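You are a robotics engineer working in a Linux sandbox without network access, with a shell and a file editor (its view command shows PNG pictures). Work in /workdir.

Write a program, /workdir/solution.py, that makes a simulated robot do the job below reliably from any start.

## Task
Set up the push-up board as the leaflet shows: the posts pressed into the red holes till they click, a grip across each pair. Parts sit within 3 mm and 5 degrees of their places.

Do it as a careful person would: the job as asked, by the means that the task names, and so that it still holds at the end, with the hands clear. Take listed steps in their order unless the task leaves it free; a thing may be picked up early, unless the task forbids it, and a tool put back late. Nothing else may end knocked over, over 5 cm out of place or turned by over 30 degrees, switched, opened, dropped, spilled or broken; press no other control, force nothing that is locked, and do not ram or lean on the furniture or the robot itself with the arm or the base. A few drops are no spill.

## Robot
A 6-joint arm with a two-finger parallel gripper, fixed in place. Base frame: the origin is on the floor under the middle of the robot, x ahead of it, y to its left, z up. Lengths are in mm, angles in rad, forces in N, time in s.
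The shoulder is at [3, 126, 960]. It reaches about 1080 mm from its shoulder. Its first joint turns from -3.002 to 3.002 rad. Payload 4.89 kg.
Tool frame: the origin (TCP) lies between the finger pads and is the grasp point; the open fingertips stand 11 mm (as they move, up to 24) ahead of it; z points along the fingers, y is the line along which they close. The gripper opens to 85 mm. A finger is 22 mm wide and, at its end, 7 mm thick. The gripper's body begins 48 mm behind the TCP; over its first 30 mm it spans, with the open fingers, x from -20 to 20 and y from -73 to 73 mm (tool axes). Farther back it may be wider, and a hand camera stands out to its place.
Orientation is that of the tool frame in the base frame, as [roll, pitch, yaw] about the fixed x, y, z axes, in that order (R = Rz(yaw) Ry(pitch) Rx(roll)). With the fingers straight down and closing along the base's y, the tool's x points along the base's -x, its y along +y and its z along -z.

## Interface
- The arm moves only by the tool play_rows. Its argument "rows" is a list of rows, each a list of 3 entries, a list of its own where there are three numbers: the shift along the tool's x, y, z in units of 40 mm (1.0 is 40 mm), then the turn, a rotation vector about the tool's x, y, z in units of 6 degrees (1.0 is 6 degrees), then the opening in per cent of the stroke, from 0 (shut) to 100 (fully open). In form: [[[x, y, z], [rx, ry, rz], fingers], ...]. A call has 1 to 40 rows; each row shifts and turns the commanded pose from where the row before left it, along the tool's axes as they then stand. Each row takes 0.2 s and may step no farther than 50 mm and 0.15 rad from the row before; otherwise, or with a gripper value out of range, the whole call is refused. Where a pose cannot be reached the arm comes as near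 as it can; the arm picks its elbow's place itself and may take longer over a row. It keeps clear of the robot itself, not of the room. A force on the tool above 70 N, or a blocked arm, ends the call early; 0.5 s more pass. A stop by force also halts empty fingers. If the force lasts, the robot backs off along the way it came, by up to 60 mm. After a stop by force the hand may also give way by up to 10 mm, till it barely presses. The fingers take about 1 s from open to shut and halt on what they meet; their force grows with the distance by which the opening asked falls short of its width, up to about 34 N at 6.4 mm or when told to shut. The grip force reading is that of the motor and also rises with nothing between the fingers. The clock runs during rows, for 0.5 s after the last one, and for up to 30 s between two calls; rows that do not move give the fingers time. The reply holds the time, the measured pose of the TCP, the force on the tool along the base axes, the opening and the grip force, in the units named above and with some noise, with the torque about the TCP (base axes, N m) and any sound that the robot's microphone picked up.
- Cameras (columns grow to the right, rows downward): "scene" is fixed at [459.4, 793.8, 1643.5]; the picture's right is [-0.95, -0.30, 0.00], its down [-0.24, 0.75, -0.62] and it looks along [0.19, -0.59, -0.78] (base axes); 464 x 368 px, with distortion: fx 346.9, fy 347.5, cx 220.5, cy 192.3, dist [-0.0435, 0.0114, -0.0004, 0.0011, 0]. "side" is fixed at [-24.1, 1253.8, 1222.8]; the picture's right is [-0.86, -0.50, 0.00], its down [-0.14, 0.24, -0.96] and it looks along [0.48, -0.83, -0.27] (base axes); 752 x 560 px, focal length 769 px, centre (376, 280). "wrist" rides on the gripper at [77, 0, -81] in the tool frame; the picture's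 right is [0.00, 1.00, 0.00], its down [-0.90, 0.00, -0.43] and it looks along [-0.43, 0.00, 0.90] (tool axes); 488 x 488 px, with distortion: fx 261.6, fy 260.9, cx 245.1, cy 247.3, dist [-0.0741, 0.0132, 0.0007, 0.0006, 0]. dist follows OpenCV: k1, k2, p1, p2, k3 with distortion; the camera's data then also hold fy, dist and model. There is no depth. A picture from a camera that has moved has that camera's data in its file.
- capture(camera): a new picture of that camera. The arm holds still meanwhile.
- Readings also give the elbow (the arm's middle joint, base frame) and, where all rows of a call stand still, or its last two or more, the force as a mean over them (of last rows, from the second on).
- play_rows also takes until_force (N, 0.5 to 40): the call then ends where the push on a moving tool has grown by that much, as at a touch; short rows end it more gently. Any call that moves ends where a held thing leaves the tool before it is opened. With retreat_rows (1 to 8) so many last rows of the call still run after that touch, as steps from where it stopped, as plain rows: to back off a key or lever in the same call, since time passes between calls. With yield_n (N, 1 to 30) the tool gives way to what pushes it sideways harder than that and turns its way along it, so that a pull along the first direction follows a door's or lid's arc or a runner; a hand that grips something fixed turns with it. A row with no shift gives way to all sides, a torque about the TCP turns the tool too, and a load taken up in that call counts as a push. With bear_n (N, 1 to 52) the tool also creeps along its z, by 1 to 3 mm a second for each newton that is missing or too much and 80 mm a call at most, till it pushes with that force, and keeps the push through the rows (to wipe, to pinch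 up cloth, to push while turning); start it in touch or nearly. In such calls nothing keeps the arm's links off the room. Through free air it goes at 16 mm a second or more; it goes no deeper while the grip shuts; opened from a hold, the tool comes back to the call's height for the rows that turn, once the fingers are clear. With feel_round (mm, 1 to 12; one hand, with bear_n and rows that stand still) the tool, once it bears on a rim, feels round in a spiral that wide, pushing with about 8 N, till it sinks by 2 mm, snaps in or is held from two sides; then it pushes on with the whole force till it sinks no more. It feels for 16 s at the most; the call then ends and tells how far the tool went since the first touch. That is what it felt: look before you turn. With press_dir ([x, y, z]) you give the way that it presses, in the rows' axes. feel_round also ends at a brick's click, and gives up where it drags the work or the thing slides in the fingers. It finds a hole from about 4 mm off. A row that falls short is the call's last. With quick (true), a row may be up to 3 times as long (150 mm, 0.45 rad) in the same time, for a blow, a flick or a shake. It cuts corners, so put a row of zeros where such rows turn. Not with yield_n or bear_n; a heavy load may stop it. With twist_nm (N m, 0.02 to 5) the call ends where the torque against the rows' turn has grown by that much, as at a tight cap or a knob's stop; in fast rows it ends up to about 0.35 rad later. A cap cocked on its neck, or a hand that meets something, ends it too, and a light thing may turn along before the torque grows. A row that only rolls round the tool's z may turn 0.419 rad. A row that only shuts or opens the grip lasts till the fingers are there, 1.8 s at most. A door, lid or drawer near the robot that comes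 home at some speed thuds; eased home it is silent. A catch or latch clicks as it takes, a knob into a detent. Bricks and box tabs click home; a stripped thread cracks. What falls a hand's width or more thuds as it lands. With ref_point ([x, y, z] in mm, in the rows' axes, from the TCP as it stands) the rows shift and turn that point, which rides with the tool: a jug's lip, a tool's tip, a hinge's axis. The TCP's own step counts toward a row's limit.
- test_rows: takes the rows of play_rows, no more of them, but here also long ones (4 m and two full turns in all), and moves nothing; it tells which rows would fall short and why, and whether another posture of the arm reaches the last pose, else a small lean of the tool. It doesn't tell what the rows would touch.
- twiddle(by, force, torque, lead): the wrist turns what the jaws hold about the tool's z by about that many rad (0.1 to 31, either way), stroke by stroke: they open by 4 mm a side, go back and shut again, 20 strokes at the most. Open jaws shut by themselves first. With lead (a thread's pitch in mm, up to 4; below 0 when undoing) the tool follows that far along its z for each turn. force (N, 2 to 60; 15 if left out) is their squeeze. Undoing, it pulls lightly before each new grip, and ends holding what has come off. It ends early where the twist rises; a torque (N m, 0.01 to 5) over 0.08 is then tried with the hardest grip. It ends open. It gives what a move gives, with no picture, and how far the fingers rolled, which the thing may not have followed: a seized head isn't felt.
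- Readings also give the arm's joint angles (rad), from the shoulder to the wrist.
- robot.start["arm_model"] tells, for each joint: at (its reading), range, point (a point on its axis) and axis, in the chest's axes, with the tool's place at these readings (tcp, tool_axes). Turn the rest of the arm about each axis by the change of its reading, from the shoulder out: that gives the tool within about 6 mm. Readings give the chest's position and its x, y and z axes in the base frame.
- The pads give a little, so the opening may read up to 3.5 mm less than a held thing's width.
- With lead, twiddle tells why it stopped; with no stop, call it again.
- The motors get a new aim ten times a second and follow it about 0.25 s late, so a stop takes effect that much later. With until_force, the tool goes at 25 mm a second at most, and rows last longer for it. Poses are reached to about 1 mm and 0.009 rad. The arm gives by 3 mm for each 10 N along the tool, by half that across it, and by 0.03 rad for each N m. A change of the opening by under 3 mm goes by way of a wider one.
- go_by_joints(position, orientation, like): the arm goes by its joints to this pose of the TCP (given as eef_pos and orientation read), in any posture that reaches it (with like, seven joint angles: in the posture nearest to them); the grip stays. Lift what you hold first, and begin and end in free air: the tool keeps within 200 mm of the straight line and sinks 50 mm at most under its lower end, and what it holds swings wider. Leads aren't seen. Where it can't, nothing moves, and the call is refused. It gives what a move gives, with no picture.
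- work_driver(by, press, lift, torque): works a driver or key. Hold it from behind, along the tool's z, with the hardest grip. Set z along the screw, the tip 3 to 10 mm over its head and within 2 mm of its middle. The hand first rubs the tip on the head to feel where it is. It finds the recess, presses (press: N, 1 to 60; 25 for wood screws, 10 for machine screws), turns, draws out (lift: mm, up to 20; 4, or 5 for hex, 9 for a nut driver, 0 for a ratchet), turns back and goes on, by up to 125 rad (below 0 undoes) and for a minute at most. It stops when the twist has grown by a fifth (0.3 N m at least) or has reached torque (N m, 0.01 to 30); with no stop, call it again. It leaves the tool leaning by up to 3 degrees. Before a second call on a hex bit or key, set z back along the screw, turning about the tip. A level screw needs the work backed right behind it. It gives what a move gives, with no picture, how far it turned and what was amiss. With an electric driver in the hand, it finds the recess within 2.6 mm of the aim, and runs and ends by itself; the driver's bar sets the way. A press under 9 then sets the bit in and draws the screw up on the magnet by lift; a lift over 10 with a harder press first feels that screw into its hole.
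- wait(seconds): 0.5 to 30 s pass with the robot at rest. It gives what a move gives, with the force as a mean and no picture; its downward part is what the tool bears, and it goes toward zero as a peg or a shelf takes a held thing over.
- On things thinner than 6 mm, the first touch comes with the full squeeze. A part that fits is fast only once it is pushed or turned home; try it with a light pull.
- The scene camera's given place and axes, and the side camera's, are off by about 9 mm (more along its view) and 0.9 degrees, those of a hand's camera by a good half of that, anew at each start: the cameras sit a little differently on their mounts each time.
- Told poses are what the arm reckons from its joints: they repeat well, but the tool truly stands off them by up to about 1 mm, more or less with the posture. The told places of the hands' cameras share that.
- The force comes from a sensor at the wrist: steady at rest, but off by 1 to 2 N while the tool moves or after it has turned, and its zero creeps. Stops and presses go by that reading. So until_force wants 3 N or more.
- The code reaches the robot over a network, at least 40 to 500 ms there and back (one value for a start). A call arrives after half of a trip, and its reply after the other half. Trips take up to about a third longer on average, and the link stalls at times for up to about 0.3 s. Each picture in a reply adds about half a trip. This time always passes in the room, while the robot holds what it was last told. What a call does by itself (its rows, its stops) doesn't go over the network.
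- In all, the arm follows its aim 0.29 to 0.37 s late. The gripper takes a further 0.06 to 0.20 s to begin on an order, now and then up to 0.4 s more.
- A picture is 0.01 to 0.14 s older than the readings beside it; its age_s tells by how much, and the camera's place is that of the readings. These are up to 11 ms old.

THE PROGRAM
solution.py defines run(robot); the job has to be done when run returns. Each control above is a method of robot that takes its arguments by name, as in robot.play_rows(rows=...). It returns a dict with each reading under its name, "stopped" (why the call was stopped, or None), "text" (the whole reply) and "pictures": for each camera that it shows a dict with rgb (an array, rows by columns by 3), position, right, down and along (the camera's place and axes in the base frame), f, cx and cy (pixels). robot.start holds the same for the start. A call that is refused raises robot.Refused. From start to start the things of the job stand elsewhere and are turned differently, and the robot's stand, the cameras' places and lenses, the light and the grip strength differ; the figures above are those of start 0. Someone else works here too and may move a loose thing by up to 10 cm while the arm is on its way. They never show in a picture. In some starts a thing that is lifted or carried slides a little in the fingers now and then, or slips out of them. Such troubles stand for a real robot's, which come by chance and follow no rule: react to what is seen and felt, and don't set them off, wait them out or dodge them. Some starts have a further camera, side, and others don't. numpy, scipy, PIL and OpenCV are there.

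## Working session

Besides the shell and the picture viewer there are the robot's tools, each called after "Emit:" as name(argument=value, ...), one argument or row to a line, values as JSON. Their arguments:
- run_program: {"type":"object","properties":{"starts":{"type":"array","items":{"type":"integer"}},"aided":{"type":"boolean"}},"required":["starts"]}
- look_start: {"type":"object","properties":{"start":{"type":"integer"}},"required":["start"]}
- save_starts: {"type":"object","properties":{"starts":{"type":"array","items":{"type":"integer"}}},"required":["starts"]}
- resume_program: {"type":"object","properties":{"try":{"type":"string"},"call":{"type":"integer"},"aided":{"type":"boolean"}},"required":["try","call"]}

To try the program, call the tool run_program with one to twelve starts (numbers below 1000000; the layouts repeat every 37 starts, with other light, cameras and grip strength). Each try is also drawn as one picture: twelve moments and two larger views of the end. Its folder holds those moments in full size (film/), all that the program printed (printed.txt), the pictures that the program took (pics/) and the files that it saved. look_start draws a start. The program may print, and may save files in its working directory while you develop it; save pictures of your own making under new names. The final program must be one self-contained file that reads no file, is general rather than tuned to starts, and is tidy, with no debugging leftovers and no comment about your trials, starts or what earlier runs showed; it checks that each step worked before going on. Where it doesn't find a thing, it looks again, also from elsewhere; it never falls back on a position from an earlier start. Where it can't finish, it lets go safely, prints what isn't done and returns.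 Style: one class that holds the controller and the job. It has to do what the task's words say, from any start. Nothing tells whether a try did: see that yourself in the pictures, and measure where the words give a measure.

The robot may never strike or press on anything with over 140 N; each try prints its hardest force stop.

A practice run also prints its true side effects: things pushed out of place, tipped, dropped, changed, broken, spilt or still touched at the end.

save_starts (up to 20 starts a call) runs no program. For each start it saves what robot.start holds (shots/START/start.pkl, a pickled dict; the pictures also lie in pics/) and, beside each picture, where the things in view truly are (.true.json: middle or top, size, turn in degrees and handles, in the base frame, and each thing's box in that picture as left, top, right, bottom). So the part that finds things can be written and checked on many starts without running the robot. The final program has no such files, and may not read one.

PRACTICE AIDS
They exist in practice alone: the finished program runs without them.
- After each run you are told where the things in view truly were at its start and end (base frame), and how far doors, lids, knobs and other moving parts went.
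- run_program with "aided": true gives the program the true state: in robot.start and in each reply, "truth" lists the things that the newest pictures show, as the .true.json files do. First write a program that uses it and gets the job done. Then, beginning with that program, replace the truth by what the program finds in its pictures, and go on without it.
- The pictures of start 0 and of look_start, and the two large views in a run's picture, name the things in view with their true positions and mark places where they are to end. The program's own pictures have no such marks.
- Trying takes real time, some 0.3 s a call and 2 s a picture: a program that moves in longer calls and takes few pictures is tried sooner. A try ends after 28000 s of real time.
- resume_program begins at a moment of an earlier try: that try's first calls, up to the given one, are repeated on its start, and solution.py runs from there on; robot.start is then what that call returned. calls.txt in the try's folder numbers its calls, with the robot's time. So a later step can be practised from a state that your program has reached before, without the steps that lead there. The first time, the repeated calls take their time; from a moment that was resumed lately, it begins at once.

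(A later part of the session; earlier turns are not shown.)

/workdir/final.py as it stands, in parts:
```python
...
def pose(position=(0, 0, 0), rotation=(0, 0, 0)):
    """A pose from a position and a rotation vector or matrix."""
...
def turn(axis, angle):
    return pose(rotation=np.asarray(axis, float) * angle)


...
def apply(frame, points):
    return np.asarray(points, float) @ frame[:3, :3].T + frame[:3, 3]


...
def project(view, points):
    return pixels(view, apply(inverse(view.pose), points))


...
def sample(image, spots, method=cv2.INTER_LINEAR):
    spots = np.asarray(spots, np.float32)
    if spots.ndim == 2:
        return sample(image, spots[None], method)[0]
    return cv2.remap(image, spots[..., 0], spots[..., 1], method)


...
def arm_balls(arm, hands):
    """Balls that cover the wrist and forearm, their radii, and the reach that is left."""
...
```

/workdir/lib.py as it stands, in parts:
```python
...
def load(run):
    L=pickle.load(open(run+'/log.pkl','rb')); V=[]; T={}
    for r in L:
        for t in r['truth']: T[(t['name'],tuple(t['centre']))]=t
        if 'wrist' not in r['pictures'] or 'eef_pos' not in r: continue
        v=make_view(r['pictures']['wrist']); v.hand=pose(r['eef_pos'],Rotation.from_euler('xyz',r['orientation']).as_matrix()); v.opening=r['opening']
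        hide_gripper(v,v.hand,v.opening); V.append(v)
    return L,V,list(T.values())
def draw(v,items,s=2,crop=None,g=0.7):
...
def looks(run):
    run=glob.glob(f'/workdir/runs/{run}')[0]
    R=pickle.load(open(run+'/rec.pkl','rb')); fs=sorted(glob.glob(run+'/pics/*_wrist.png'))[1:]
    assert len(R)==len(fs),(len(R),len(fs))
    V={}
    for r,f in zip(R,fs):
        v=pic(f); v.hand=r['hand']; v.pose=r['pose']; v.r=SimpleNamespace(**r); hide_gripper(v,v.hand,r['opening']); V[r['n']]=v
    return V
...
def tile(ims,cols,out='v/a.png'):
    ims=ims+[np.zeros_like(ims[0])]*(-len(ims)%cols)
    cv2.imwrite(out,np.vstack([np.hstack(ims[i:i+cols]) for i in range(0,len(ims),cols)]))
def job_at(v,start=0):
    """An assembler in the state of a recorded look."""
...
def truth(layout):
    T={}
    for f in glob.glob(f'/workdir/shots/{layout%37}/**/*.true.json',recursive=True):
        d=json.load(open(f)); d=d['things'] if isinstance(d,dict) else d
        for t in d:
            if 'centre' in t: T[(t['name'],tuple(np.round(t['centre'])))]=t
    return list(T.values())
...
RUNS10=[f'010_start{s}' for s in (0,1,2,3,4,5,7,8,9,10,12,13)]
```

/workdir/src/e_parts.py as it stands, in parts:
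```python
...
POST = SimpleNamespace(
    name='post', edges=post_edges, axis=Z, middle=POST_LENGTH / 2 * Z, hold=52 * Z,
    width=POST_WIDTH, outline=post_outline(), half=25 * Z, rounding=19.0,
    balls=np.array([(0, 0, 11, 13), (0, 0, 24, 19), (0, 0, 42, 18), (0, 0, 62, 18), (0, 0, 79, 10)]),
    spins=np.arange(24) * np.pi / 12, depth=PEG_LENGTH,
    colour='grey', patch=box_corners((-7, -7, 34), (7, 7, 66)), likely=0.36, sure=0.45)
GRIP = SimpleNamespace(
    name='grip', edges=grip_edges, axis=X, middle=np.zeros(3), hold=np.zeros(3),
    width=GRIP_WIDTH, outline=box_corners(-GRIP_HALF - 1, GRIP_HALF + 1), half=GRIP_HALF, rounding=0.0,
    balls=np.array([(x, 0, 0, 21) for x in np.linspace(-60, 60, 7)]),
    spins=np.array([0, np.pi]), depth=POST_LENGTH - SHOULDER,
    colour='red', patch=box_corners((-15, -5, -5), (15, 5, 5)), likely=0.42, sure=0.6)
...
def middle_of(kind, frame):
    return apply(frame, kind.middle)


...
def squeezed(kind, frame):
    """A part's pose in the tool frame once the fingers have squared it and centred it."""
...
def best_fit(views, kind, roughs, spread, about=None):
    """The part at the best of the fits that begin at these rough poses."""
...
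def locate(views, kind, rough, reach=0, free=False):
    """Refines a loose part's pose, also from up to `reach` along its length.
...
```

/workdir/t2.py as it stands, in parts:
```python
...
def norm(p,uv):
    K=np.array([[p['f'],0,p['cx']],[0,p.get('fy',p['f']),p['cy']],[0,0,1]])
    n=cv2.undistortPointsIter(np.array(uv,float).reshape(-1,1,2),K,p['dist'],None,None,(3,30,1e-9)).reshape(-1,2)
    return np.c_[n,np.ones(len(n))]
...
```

```bash
cd /workdir && sed -n 1,400p runs/011_start9/dev.txt | cut -c1-210 | awk 'NR>=28 && NR<=100'
```

```text
route [0.0s] 1
  #17 t57.1 n7  [499.1, 49.9, 953.0] F[-0.1, -1.2, 0.4] w85.2 g0.1
  #18 capture 
route [0.0s] 1
  #19 t60.2 n11  [720.1, 48.4, 954.1] F[-0.1, -1.1, 0.2] w85.2 g0.0
  #20 capture 
route [0.0s] 1
  #21 t62.3 n6  [669.2, 259.5, 954.5] F[-0.3, -1.4, 0.0] w85.2 g0.0
  #22 capture 
route [0.0s] 1
  #23 t64.8 n8  [500.6, 529.7, 954.8] F[-0.7, -0.7, -0.9] w85.2 g0.0
  #24 capture 
route [0.0s] 1
  #25 t68.6 n14  [701.3, 603.0, 933.8] F[-0.3, -1.7, 0.9] w85.2 g0.1
  #26 capture 
find_parts [36.8s] grip [ 825.1 -111.2  756.9] ax[ 0.99  0.17 -0.  ] s0.83 | grip [ 614.2 -204.6  757.2] ax[ 0.31  0.95 -0.  ] s0.80 | post [791.  476.4 783. ] ax[-0.01  0.    1.  ] s0.69 | post [653.7 580.7 78
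choose_grasp [0.6s] post [653.7 580.7 783.4] ax[-0.   -0.01  1.  ] s0.58 cost 1 open 56.0 pointing [ 0.    0.01 -1.  ]
route [0.0s] 1
  #27 t102.1 n13  [653.0, 580.4, 862.1] F[0.9, -1.0, -0.6] w56.4 g0.1
  #28 capture 
check_part [0.0s] post [653.7 580.8 784. ] ax[-0.   -0.01  1.  ] s0.55
  #29 t105.5 n9 {'until_force': 8} [653.1, 580.5, 800.1] F[0.0, -0.2, 0.1] w56.4 g0.1
  #30 capture 
check_part [0.0s] post [654.4 581.1 783.4] ax[-0. -0.  1.] s0.55
  #31 t107.1 n2  [653.1, 580.5, 800.2] F[-0.3, 0.1, 0.6] w35.7 g22.5
take [0.1s] held post [-1.4  0.  16.8] ax[ 0.  0. -1.] s1.00
  #32 t108.9 n5  [652.8, 580.3, 844.7] F[0.2, 0.6, -0.4] w35.7 g22.8
route [0.0s] [684. 441. 847.]
  #33 t110.8 n6  [683.1, 441.5, 847.6] F[-0.3, 0.2, -0.1] w33.6 g22.4
  #34 capture [('post', 684, 444, 809, 6)]
!! far left post: the post is not seen in the fingers post [654.4 581.1 783.4] ax[-0. -0.  1.] s0.55
  #35 t112.4 n1  [683.1, 441.6, 847.7] F[-0.1, 0.5, 0.2] w33.6 g22.9
route [0.0s] [684. 441. 858.]
  #36 t113.4 n1  [684.5, 441.4, 858.3] F[0.0, 0.0, 0.2] w33.6 g22.1
  #37 capture [('post', 686, 444, 820, 7)]
check_held [0.6s] post [-8.6 -0.8 35.7] ax[ 0.25 -0.   -0.97] s0.30
check_board [0.0s] d[0.2 0.6 0.3] [  0.84 113.  ]
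  #38 t115.5 n3  [685.5, 443.9, 867.5] F[-0.7, -0.1, -0.5] w33.6 g23.0
  #39 capture [('post', 678, 442, 829, 13)]
check_held [0.6s] post [-10.2  -1.   40.9] ax[ 0.21  0.   -0.98] s0.32
check_board [0.0s] d[0.1 0.5 0.3] [  0.89 153.  ]
  #40 t117.1 n1  [683.2, 442.6, 872.0] F[-0.5, -0.2, -0.2] w33.6 g22.8
  #41 capture [('post', 677, 441, 834, 12)]
check_held [0.6s] post [-9.6 -1.  40.8] ax[ 0.19  0.   -0.98] s0.34
check_board [0.0s] d[0.1 0.5 0.1] [  0.89 152.  ]
line_up [2.0s] home [683.1 442.6 832.2]
  #42 t119.0 n2  [683.5, 442.7, 855.6] F[-0.2, 0.1, -0.4] w33.6 g22.7
  #43 t120.8 n8 {'until_force': 12} [683.9, 443.3, 846.7] F[-0.9, 1.2, 1.1] w33.6 g23.0 stopped in row 6: the force on the tool changed by as much as was asked; the commanded pose now lies on the row's line, as
  #44 t138.1 n3 {'bear_n': 10, 'feel_round': 4, 'press_dir': [-0.19082252441973238, -0.0054898574648349005, 0.9816092020957712]} [680.2, 443.5, 845.8] F[1.0, -2.4, 6.8] w32.7 g22.9 the tool went since the first
  #45 t139.4 n6 {'until_force': 12} [680.6, 444.5, 845.4] F[0.7, 0.8, 1.8] w32.7 g22.9 stopped in row 4: the force on the tool changed by as much as was asked; the commanded pose now lies on the row's line, as 
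  #46 t140.6 n2  [678.6, 443.4, 859.6] F[-0.1, -0.1, -0.4] w32.7 g22.7
!! far left post: the post stopped 13 mm short of its seat 
  #47 t141.5 n1  [678.6, 443.2, 859.4] F[-0.2, 0.2, -0.7] w32.7 g22.4
route [0.0s] [683. 442. 872.]
  #48 t142.5 n1  [683.0, 442.3, 872.4] F[-0.2, 0.3, -0.7] w32.7 g22.3
  #49 capture [('post', 679, 441, 835, 5)]
check_held [0.1s] post [-4.3  0.4 38.5] ax[ 0.11 -0.02 -0.99] s0.49
check_board [0.0s] d[0.2 0.6 0. ] [  0.91 148.  ]
  #50 t143.6 n1  [684.5, 442.2, 869.0] F[0.3, 0.0, -0.8] w32.7 g22.4
  #51 capture [('post', 684, 442, 832, 1)]
check_held [0.1s] post [-3.9  0.3 38.6] ax[ 0.09 -0.01 -1.  ] s0.52
check_board [0.0s] d[0.1 0.5 0.2] [  0.9 146. ]
line_up [0.3s] home [684.5 442.7 829.2]
  #52 t145.0 n2  [685.4, 442.3, 852.4] F[0.5, 0.1, -0.1] w32.7 g22.7
  #53 t147.5 n8 {'until_force': 12} [684.8, 443.8, 827.9] F[0.0, -0.2, 0.8] w32.7 g22.5 heard: snap stopped in row 8: the force on the tool changed by as much as was asked; the commanded pose now lies on the ro
  #54 t149.1 n2  [684.7, 443.8, 827.6] F[-0.2, 0.3, -0.3] w56.1 g0.0
  #55 t150.6 n4  [687.8, 446.6, 867.5] F[0.0, 0.6, -0.2] w56.1 g0.0
  #56 capture [('post', 685, 443, 790, 0)]
check_board [0.0s] d[-0.2  0.6  0.2] [  0.89 135.  ]
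check_seated [0.1s] post [684.8 443.1 789.2] ax[-0.   -0.01  1.  ] s0.56 off [-0.  1. -1.]
work_on [0.5s] === far left post done True
choose_grasp [0.4s] post [466.  540.3 784.4] ax[-0.   -0.01  1.  ] s0.46 cost 0 open 56.0 pointing [ 0.    0.01 -1.  ]
route [0.2s] 3
```

```bash
cd /workdir && grep -n "#14[5-9] \|#15[0-9] " runs/011_start9/dev.txt | cut -c1-230; grep -n "#9[4-9] \|#10[0-1] " runs/011_start11/dev.txt | cut -c1-330; cat runs/011_start9/printed.txt
```

```text
255:  #145 t338.1 n1  [683.0, -43.1, 851.3] F[0.6, 0.0, 0.6] w35.1 g20.8
256:  #146 capture [('post', 684, -43, 833, 3)]
260:  #147 t339.5 n2  [683.0, -42.8, 834.0] F[0.4, -0.8, 0.5] w35.1 g20.2
261:  #148 t342.1 n8 {'until_force': 12} [683.7, -43.1, 808.5] F[0.1, 0.1, -0.3] w35.1 g20.8 heard: snap stopped in row 8: the force on the tool changed by as much as was asked; the commanded pose now lies on the row's line, as fa
262:  #149 t343.6 n2  [683.2, -42.3, 808.4] F[-0.3, 0.2, -0.4] w56.1 g0.0
263:  #150 t345.4 n5  [680.9, -42.2, 865.7] F[-0.2, 0.5, 0.2] w56.1 g0.0
264:  #151 capture [('post', 684, -43, 790, 0)]
270:  #152 t350.1 n18  [478.0, 450.1, 862.1] F[-0.3, 0.8, -1.6] w56.1 g0.1
271:  #153 capture 
273:  #154 t353.6 n8 {'until_force': 8} [479.2, 450.7, 799.0] F[0.2, 1.1, 1.2] w56.1 g0.1
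274:  #155 capture 
276:  #156 t355.2 n2  [479.1, 450.8, 799.3] F[0.9, 1.1, 1.5] w36.0 g22.8
278:  #157 t357.0 n5  [478.7, 450.3, 844.0] F[0.2, 0.9, 0.1] w36.0 g22.8
280:  #158 t362.4 n23  [573.3, -39.2, 849.0] F[2.1, 13.4, 7.6] w17.1 g23.4
281:  #159 capture [('grip', 606, 332, 836, 0), ('post', 551, 329, 790, 0), ('post', 582, -33, 794, 12), ('post', 676, -153, 790, 0), ('post', 661, 333, 790, 0), ('oard', 613, 88, 752, 0)]
174:  #94 capture [('post', 473, -142, 830, 0)]
178:  #95 t250.7 n2  [462.6, -135.9, 831.8] F[1.6, -0.6, -1.0] w35.3 g19.1
179:  #96 t253.4 n8 {'until_force': 12} [464.0, -137.0, 808.2] F[1.1, -2.0, 1.6] w35.3 g19.9 heard: snap stopped in row 8: the force on the tool changed by as much as was asked; the commanded pose now lies on the row's line, as far along as the tool got
180:  #97 t256.0 n2  [464.0, -137.0, 808.2] F[0.1, 0.2, 0.5] w56.0 g0.0
181:  #98 t257.4 n6  [456.8, -132.5, 815.5] F[0.7, 0.2, 0.4] w56.0 g0.0 out of reach, approached as far as the arm can: row 2 (row 2: the arm would meet the robot's body; short by 13.0 mm and 0.0 rad)
183:  #99 t258.6 n1  [456.9, -132.6, 815.4] F[0.8, -0.3, 0.1] w56.0 g0.1
184:  #100 t259.7 n6  [456.9, -132.6, 815.4] F[0.7, -0.4, 0.0] w56.0 g0.1 out of reach, approached as far as the arm can: row 1 (row 1: the arm would meet the robot's body; short by 15.0 mm and 0.0 rad)
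185:  #101 capture [('post', 474, -143, 790, 0)]
far left post: the post is not seen in the fingers
far left post: the post stopped 13 mm short of its seat
near left post: the post slipped out of the fingers
left grip: the grip slipped out of the fingers
near right post: the board is not where it was seen
right grip: stopped in row 8: the held thing left the tool; the commanded pose is now the measured one
right grip: stopped in row 9: the held thing left the tool; the commanded pose is now the measured one
right grip: the grip stopped 15 mm short of its seat
right grip: the grip stopped 15 mm short of its seat
right grip: the grip stopped 13 mm short of its seat
right grip: the grip stopped 14 mm short of its seat
not done: right grip
```

```bash
cd /workdir && cat > t15.py <<'EOF'
from lib import *
for run,n in (('011_start11',101),('011_start26',91)):
    V=looks(run); v=V[min(k for k in V if k>=n)]
    J=job_at(v,int(run.split('start')[1]))
    b,r,s=arm_balls(J.arm,v.hand[None])
    print(J.arm); print(v.hand.round(2)); print(np.c_[b[0],r,np.hypot(*(b[0,:,:2]-J.arm.base[:2]).T)].round())
EOF
python3 t15.py; grep -n "^98\|^97" runs/011_start11/calls.txt | cut -c1-300; ls runs/011_start11 runs/011_start11/film
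```

```text
namespace(base=array([ 60. ,   0.1, 959.9]), upper=np.float64(424.95501588409326), fore=np.float64(391.9653097490062), fore_offset=np.float64(6.969779999999989), offset=np.float64(134.06022000000002), wrist=np.float64(100.05363), hand=np.float64(242.07710073763465), roll_limit=np.float64(2.93433), roll_zero=np.float64(3.1430378134943346))
[[  -0.59    0.51    0.62  456.43]
 [   0.35    0.86   -0.37 -132.86]
 [  -0.72    0.     -0.69  816.04]
 [   0.      0.      0.      1.  ]]
[[ 290.  -35. 1000.   52.  232.]
 [ 311.  -48.  976.   52.  256.]
 [ 333.  -61.  952.   52.  280.]
 [ 241.   15.  894.   52.  182.]
 [ 262.   -5.  923.   52.  203.]
 [ 284.  -25.  953.   52.  225.]
 [ 305.  -44.  983.   52.  249.]
 [ 144. -116.  911.   52.  143.]
 [ 171.  -86.  911.   52.  141.]
 [ 199.  -56.  911.   52.  150.]
 [ 226.  -27.  911.   52.  169.]
 [ 254.    3.  911.   52.  194.]
 [ 273. -188. 1276.   54.  284.]
 [ 260. -175. 1231.   54.  266.]
 [ 247. -163. 1185.   54.  248.]
 [ 233. -151. 1139.   54.  230.]
 [ 220. -139. 1094.   54.  212.]
 [ 207. -127. 1048.   54.  194.]
 [ 194. -114. 1003.   54.  176.]
 [ 181. -102.  957.   54.  158.]
 [ 168.  -90.  911.   54.  140.]
 [ 253. -210. 1276.   75.  285.]
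 [ 296. -163. 1276.   75.  287.]
 [ 339. -117. 1276.   75.  302.]
 [ 382.  -70. 1276.   75.  329.]]
namespace(base=array([ 60.1,   0.1, 959.9]), upper=np.float64(425.0165631666098), fore=np.float64(391.9843892170651), fore_offset=np.float64(7.038659999999997), offset=np.float64(133.98234), wrist=np.float64(100.04418000000007), hand=np.float64(242.00846781054108), roll_limit=np.float64(2.93433), roll_zero=np.float64(-3.14201440429143))
[[ -0.6    0.5    0.63 459.76]
 [  0.34   0.86  -0.37 -84.88]
 [ -0.73  -0.    -0.69 814.51]
 [  0.     0.     0.     1.  ]]
[[ 293.   13.  998.   52.  233.]
 [ 314.   -0.  974.   52.  254.]
 [ 336.  -13.  950.   52.  277.]
 [ 235.   49.  891.   52.  182.]
 [ 259.   34.  921.   52.  202.]
 [ 284.   19.  951.   52.  224.]
 [ 308.    4.  981.   52.  248.]
 [ 164.  -98.  909.   52.  143.]
 [ 185.  -63.  909.   52.  140.]
 [ 207.  -29.  909.   52.  150.]
 [ 228.    6.  909.   52.  168.]
 [ 250.   40.  909.   52.  194.]
 [ 310. -147. 1271.   54.  290.]
 [ 294. -137. 1226.   54.  271.]
 [ 278. -127. 1180.   54.  252.]
 [ 262. -117. 1135.   54.  234.]
 [ 246. -107. 1090.   54.  215.]
 [ 230.  -98. 1044.   54.  196.]
 [ 214.  -88.  999.   54.  177.]
 [ 198.  -78.  954.   54.  159.]
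 [ 183.  -68.  909.   54.  140.]
 [ 294. -173. 1271.   75.  291.]
 [ 327. -119. 1271.   75.  293.]
 [ 361.  -65. 1271.   75.  308.]
 [ 394.  -11. 1271.   75.  334.]]
97:97 256.0 s play_rows
98:98 257.4 s play_rows
runs/011_start11:
calls.txt
dev.txt
film
film.png
pics
printed.txt
rec.pkl
solution.py

runs/011_start11/film:
00_0s.png
01_19s.png
02_60s.png
03_78s.png
04_90s.png
05_110s.png
06_128s.png
07_164s.png
08_183s.png
09_225s.png
10_253s.png
11_284s.png
```

View /workdir/runs/011_start11/film/11_284s.png

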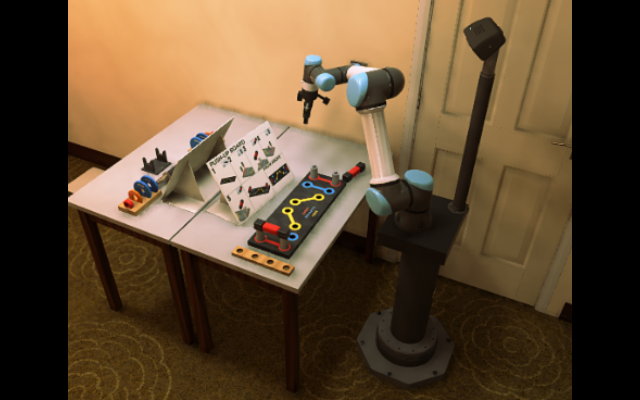

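View /workdir/start0/pics/000_side.png

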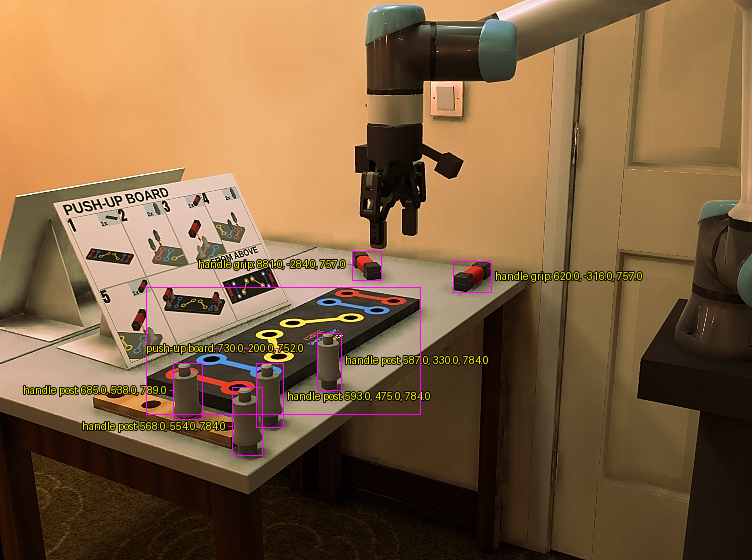

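```bash
cd /workdir && cat > t16.py <<'EOF'
from lib import *
tl=set()
for L in range(37):
    for t in truth(L):
        if 'grip' in t['name'] or 'post' in t['name']: tl.add((t['name'],round(t.get('tilt',-1))))
print(tl)
V=looks('011_start9')
print([k for k in V if k>190])
ims=[]
for k in [k for k in V if k>185]:
    v=V[k]; r=v.r
    if r.held and r.held[0]=='grip': T=v.hand@r.held[1]
    else:
        g=[f for n,f in r.loose if n=='grip']
        if not g: continue
        T=g[0]
    if np.linalg.norm(T[:3,3]-v.pose[:3,3])>260: continue
    u=project(v,T[:3,3][None])[0]
    im=draw(v,[],2,(u[0]-90,u[1]-110,180,260),0.5); cv2.putText(im,str(k),(5,20),0,0.7,(0,255,255),2); ims.append(im)
print(len(ims)); tile(ims[:10],5)
EOF
python3 t16.py
```

```text
{('handle post', 0), ('handle post', 93), ('handle grip', 0)}
[192, 194, 201, 203, 205, 207, 209, 211, 213, 215, 217, 219, 226, 228, 230, 232, 234, 236, 238, 240, 242, 244, 248, 254, 262, 274, 276, 280, 290]
12
```

View /workdir/v/a.png

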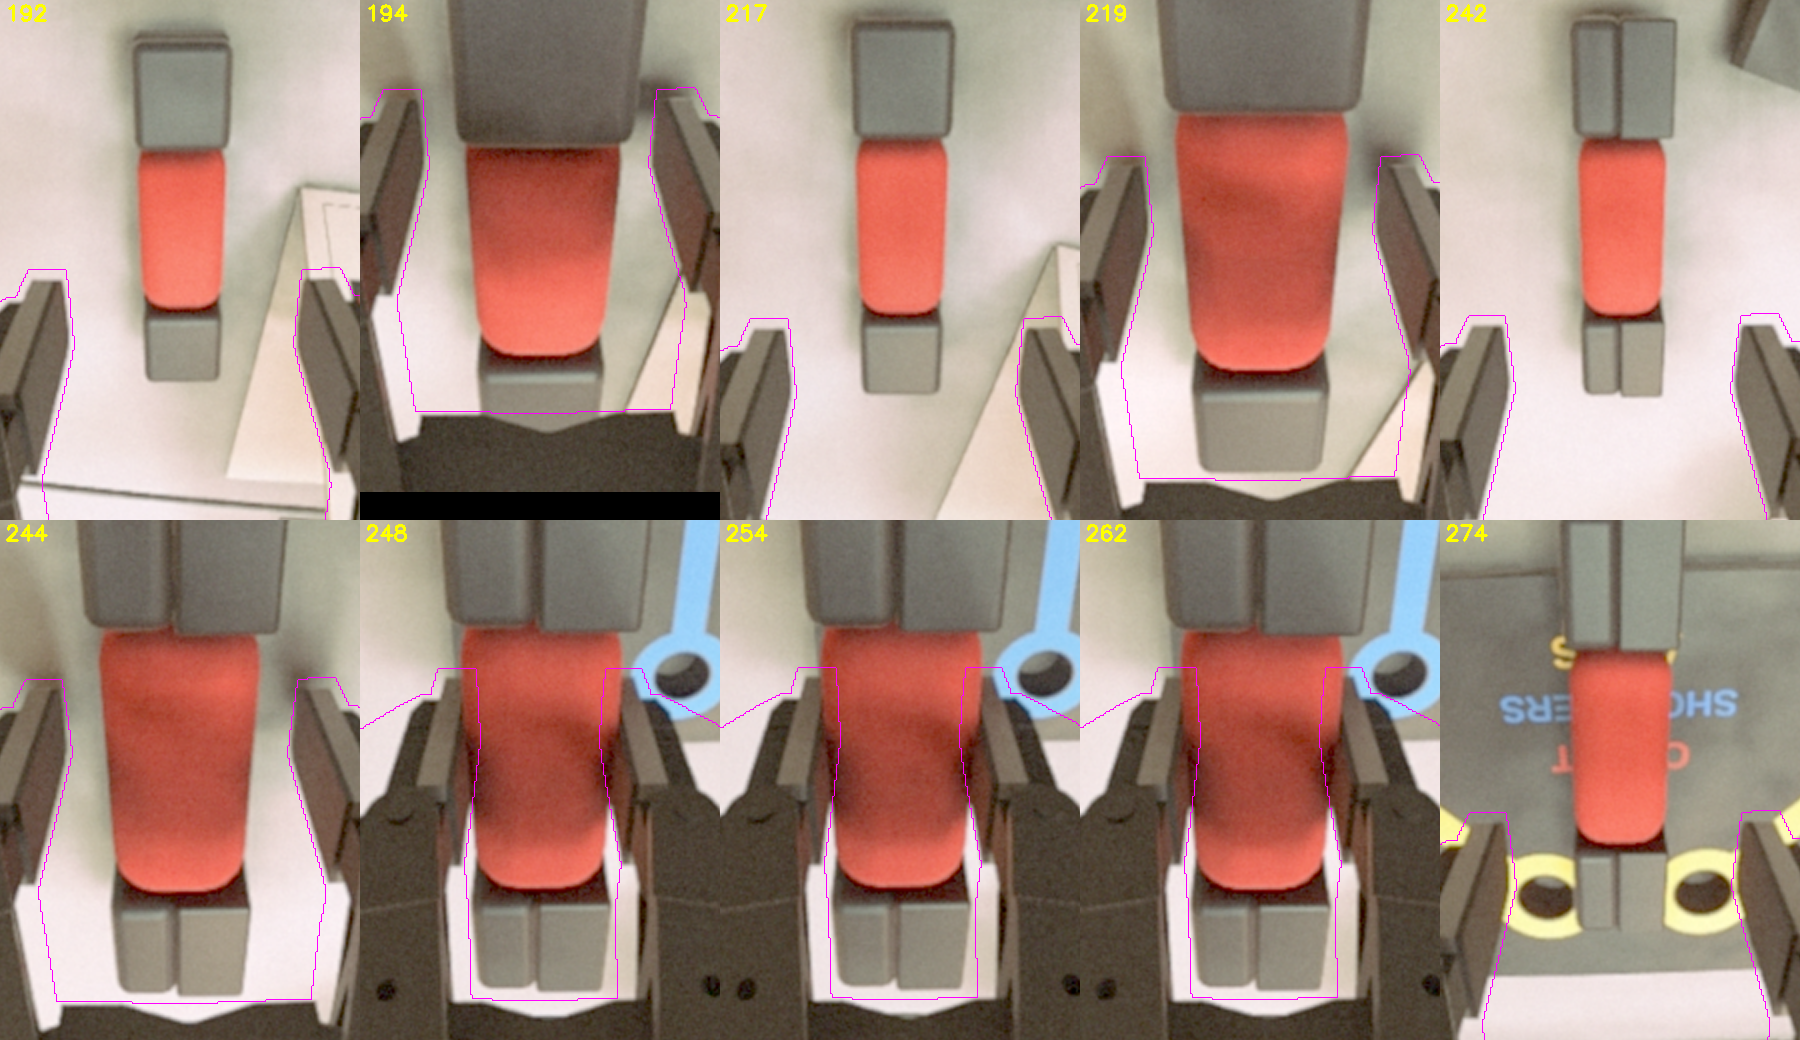

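```bash
cd /workdir && grep -n "#24[3-6] \|#27[6-9] " runs/011_start9/dev.txt | cut -c1-150; cat > t17.py <<'EOF'
from lib import *
import os
out=[]
for run in RUNS10+[f'011_start{s}' for s in (0,1,5,9,10,11,26)]:
    try: V=looks(run)
    except Exception as e: print(run,e); continue
    for k,v in V.items():
        if v.r.held or not v.r.loose: continue
        for n,f in v.r.loose:
            if n=='grip' and np.linalg.norm(f[:3,3]-v.hand[:3,3])<110:
                p=locate([v],GRIP,f,6)
                if p.score>0.4: out.append((run,k,v,p.frame))
pickle.dump(out,open('/tmp/gripviews.pkl','wb')); print(len(out))
EOF
python3 t17.py; cat > t18.py <<'EOF'
from lib import *
G=pickle.load(open('/tmp/gripviews.pkl','rb'))
ys=np.arange(-12,12.1,1.0)
for run,k,v,f in G:
    tone=np.log(cv2.GaussianBlur(v.rgb.astype(np.float32).mean(2),(0,0),0.5)+10)
    xs=np.r_[np.arange(42,69,2.),-np.arange(42,69,2.)]
    P=np.dstack([*np.meshgrid(xs,ys,indexing='ij'),np.full((len(xs),len(ys)),16.5)])
    u=project(v,apply(f,P)); ok=sample(v.free,u,cv2.INTER_NEAREST).all(1)
    t=sample(tone,u)[ok]
    if not len(t): print(run,k,'none'); continue
    pr=t.mean(0); d=np.minimum(pr[:-8],pr[8:])-pr[4:-4]
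    if d.max()>0.02 or k%5==0: print(run,k,ok.sum(),round(np.linalg.norm(f[:3,3]-v.hand[:3,3])),'depth %.3f at %d'%(d.max(),ys[4:-4][d.argmax()]), (100*(pr-pr.mean())).round().astype(int) if d.max()>0.02 else '')
EOF
python3 t18.py
```

```text
423:  #243 t526.2 n13 {'until_force': 8} [784.1, -206.2, 768.3] F[0.5, 0.2, 0.3] w56.1 g0.0
424:  #244 capture 
426:  #245 t528.1 n2  [784.2, -206.2, 768.4] F[-0.9, -0.1, -0.6] w32.1 g23.2
428:  #246 t529.9 n5  [783.8, -206.2, 812.7] F[-1.2, -0.7, -1.5] w32.1 g22.0
479:  #276 capture 
481:  #277 t604.7 n2  [573.0, 86.8, 790.8] F[-0.4, -0.2, -1.3] w32.1 g22.9
483:  #278 t606.4 n5  [573.0, 86.8, 835.6] F[0.0, -0.5, -1.8] w32.1 g23.2
485:  #279 t610.5 n16  [619.2, -155.0, 883.9] F[0.4, 0.3, -1.6] w32.1 g23.1
83
010_start0 60 28 13 depth 0.002 at -3 
010_start1 65 28 10 depth -0.035 at 4 
010_start2 80 28 104 depth 0.001 at -8 
010_start3 80 28 104 depth -0.001 at -1 
010_start4 80 28 104 depth 0.015 at 5 
010_start4 82 28 11 depth 0.039 at 2 [ 10   9   8   8   6   5   3   1   0  -4  -7  -9 -11 -11 -11 -10  -8  -9  -4  -1   3   6   8   9  10]
010_start5 84 18 9 depth 0.029 at 8 [ 38  28  24  23  20  18  14  13  13  10   9   5   0  -8 -16 -19 -20 -21 -22 -21 -23 -22 -20 -14  -7]
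010_start7 43 22 9 depth 0.085 at -1 [ 10   9   6   5   2   0  -2  -6  -9 -12 -17 -17 -16 -15 -14  -9  -5  -2   2   5   9  13  17  21  24]
010_start7 80 28 105 depth -0.005 at -8 
010_start8 43 none
010_start8 60 28 104 depth -0.019 at 6 
010_start8 62 none
010_start9 64 28 10 depth 0.032 at -3 [ 2  1 -2 -2 -3 -4 -6 -7 -8 -9 -8 -8 -7 -5 -4 -1  1  4  6  7  9 11 11 11 10]
010_start9 124 22 13 depth 0.051 at 2 [ 5 10  5  6 10  8  5 -1  3  1  4 -1 -4 -4 -6 -5 -5 -3 -1 -3 -6 -5 -4 -4 -3]
010_start10 95 28 105 depth -0.019 at 7 
010_start12 80 28 103 depth 0.013 at 5 
010_start12 82 28 11 depth 0.027 at -3 [ 1  0 -1 -2 -3 -4 -5 -5 -6 -7 -7 -7 -4 -2 -1  2  3  4  5  6  6  6  7  7  7]
010_start13 80 28 105 depth 0.010 at -8 
010_start13 82 28 11 depth 0.022 at -5 [ 7  4  2  0 -3 -5 -6 -7 -6 -6 -5 -4 -4 -2 -1  0  1  1  1  1  2  4  6  9 11]
011_start0 85 28 11 depth -0.030 at -6 
011_start5 85 28 105 depth -0.006 at 8 
011_start5 87 19 9 depth 0.040 at 6 [ 26  23  20  16  13  12  11  10   9   9   5   3  -2  -9 -12 -14 -15 -15 -16 -17 -16 -16 -12  -9  -5]
011_start9 99 28 106 depth 0.022 at -2 [ 3  1  0 -1 -2 -2 -3 -4 -4 -5 -5 -5 -4 -4 -3 -2 -1  1  3  4  5  6  7  8  8]
011_start9 101 28 10 depth 0.033 at -4 [ 1  0 -2 -3 -4 -6 -7 -8 -9 -9 -9 -7 -6 -4 -2  0  3  7  8  9  9 10 10 10 10]
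011_start9 123 28 105 depth 0.020 at -5 [ 0 -1 -3 -4 -4 -5 -6 -6 -5 -5 -5 -4 -3 -1  0  1  3  4  5  6  7  7  7  7  7]
011_start9 125 28 10 depth 0.036 at -2 [ 2  1  1 -1 -2 -2 -5 -6 -7 -9 -8 -9 -7 -6 -5 -3 -1  2  5  7 10 10 11 11 11]
011_start9 242 28 103 depth 0.694 at -2 [  4   4   3   4   5   7   8   7  -7 -36 -61 -49  -8   7   8   8   9  10  10  11  11  11  11  12  12]
011_start9 244 28 10 depth 0.461 at -1 [ -3  -3  -4  -3  -3  -3  -1   6   4 -19 -44 -40 -11   2   5   7   7   9  10  11  13  15  15  16  17]
011_start9 274 28 80 depth 0.726 at -1 [  3   3   4   5   5   6   7   8   5 -19 -51 -64 -34   2   8   9  11  11  11  11  11  12  12  12  13]
011_start9 276 28 10 depth 0.565 at -1 [ -7  -6  -5  -3  -2  -1   1   5   6 -19 -36 -52 -21   7   8   9  10  11  12  13  13  14  14  14  15]
011_start10 105 28 11 depth -0.009 at -8 
011_start11 44 28 9 depth 0.021 at -1 [ 1  1  2  3  3  3  2  0 -2 -4 -4 -4 -3 -3 -2 -2 -1 -1  0  0  1  2  2  3  4]
011_start26 120 28 103 depth 0.025 at -8 [-1 -3 -4 -4 -4 -3 -3 -2 -1 -1  0  0  1  3  3  3  2  3  2  2  2  2  1  1  0]
011_start26 122 28 10 depth 0.034 at -8 [-3 -3 -5 -6 -7 -7 -6 -5 -3  0  2  2  3  3  2  3  3  3  3  4  4  4  4  3  3]
```

```bash
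cd /workdir && cp -r src src_v2 && cat > t19.py <<'EOF'
from lib import *
V=looks('011_start9')
def fit(view,kind,held):
    expected = squeezed(kind, held)
    down = -view.hand[2, :3]
    roughs=[view.hand @ pose(s*down) @ turn(Y,l) @ turn(X,t) @ expected for s,l,t in product((0,6,12,18,24,30),(0,.15,-.15,.3,-.3),(0,))]
    out=[]
    for r in roughs:
        p=best_fit([view],kind,[r],[3,0.7,3,0.06,0.06,0.015],view.hand@pose(15*Z)); out.append(p)
    out.sort(key=lambda p:-p.score)
    return out
ims=[]
first=V[34].r.held[1]
for k in (34,37,39,41,49,51):
    v=V[k]; t=time.time(); o=fit(v,POST,first)
    print(k,round(time.time()-t,1),[(middle_of(POST,p.frame).round(1),round(np.degrees(np.arccos(p.frame[2,2])),1),round(p.score,2)) for p in o[:3]])
    u=project(v,middle_of(POST,o[0].frame)[None])[0]
    ims.append(draw(v,[(post_edges,o[0].frame)],3,(u[0]-60,u[1]-80,120,170),0.6))
tile(ims,6)
EOF
python3 t19.py
```

```text
34 0.3 [(array([683.2, 444. , 808.2]), np.float64(6.3), np.float64(0.45)), (array([683.5, 442.9, 807.9]), np.float64(3.9), np.float64(0.44)), (array([685.3, 443.8, 811.3]), np.float64(7.4), np.float64(0.44))]
37 0.3 [(array([687. , 444.8, 818. ]), np.float64(6.2), np.float64(0.54)), (array([687. , 444.3, 821.9]), np.float64(8.7), np.float64(0.49)), (array([685.9, 444.5, 818.9]), np.float64(7.9), np.float64(0.45))]
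39 0.3 [(array([686.7, 444.6, 826.5]), np.float64(1.7), np.float64(0.35)), (array([684.5, 443.7, 821. ]), np.float64(6.0), np.float64(0.33)), (array([679.7, 441. , 833.9]), np.float64(22.9), np.float64(0.31))]
41 0.3 [(array([678.8, 441.8, 827.8]), np.float64(12.2), np.float64(0.44)), (array([684.3, 444.1, 836.1]), np.float64(5.9), np.float64(0.41)), (array([683.4, 442.2, 826. ]), np.float64(4.4), np.float64(0.35))]
49 0.3 [(array([681.2, 442.5, 828.7]), np.float64(8.1), np.float64(0.53)), (array([679.7, 441.4, 833.4]), np.float64(5.2), np.float64(0.5)), (array([681. , 442.1, 828.3]), np.float64(6.1), np.float64(0.46))]
51 0.3 [(array([684.3, 441.8, 830.2]), np.float64(0.7), np.float64(0.54)), (array([685.4, 442.4, 828. ]), np.float64(2.7), np.float64(0.51)), (array([683.5, 441.6, 833.4]), np.float64(0.4), np.float64(0.5))]
```

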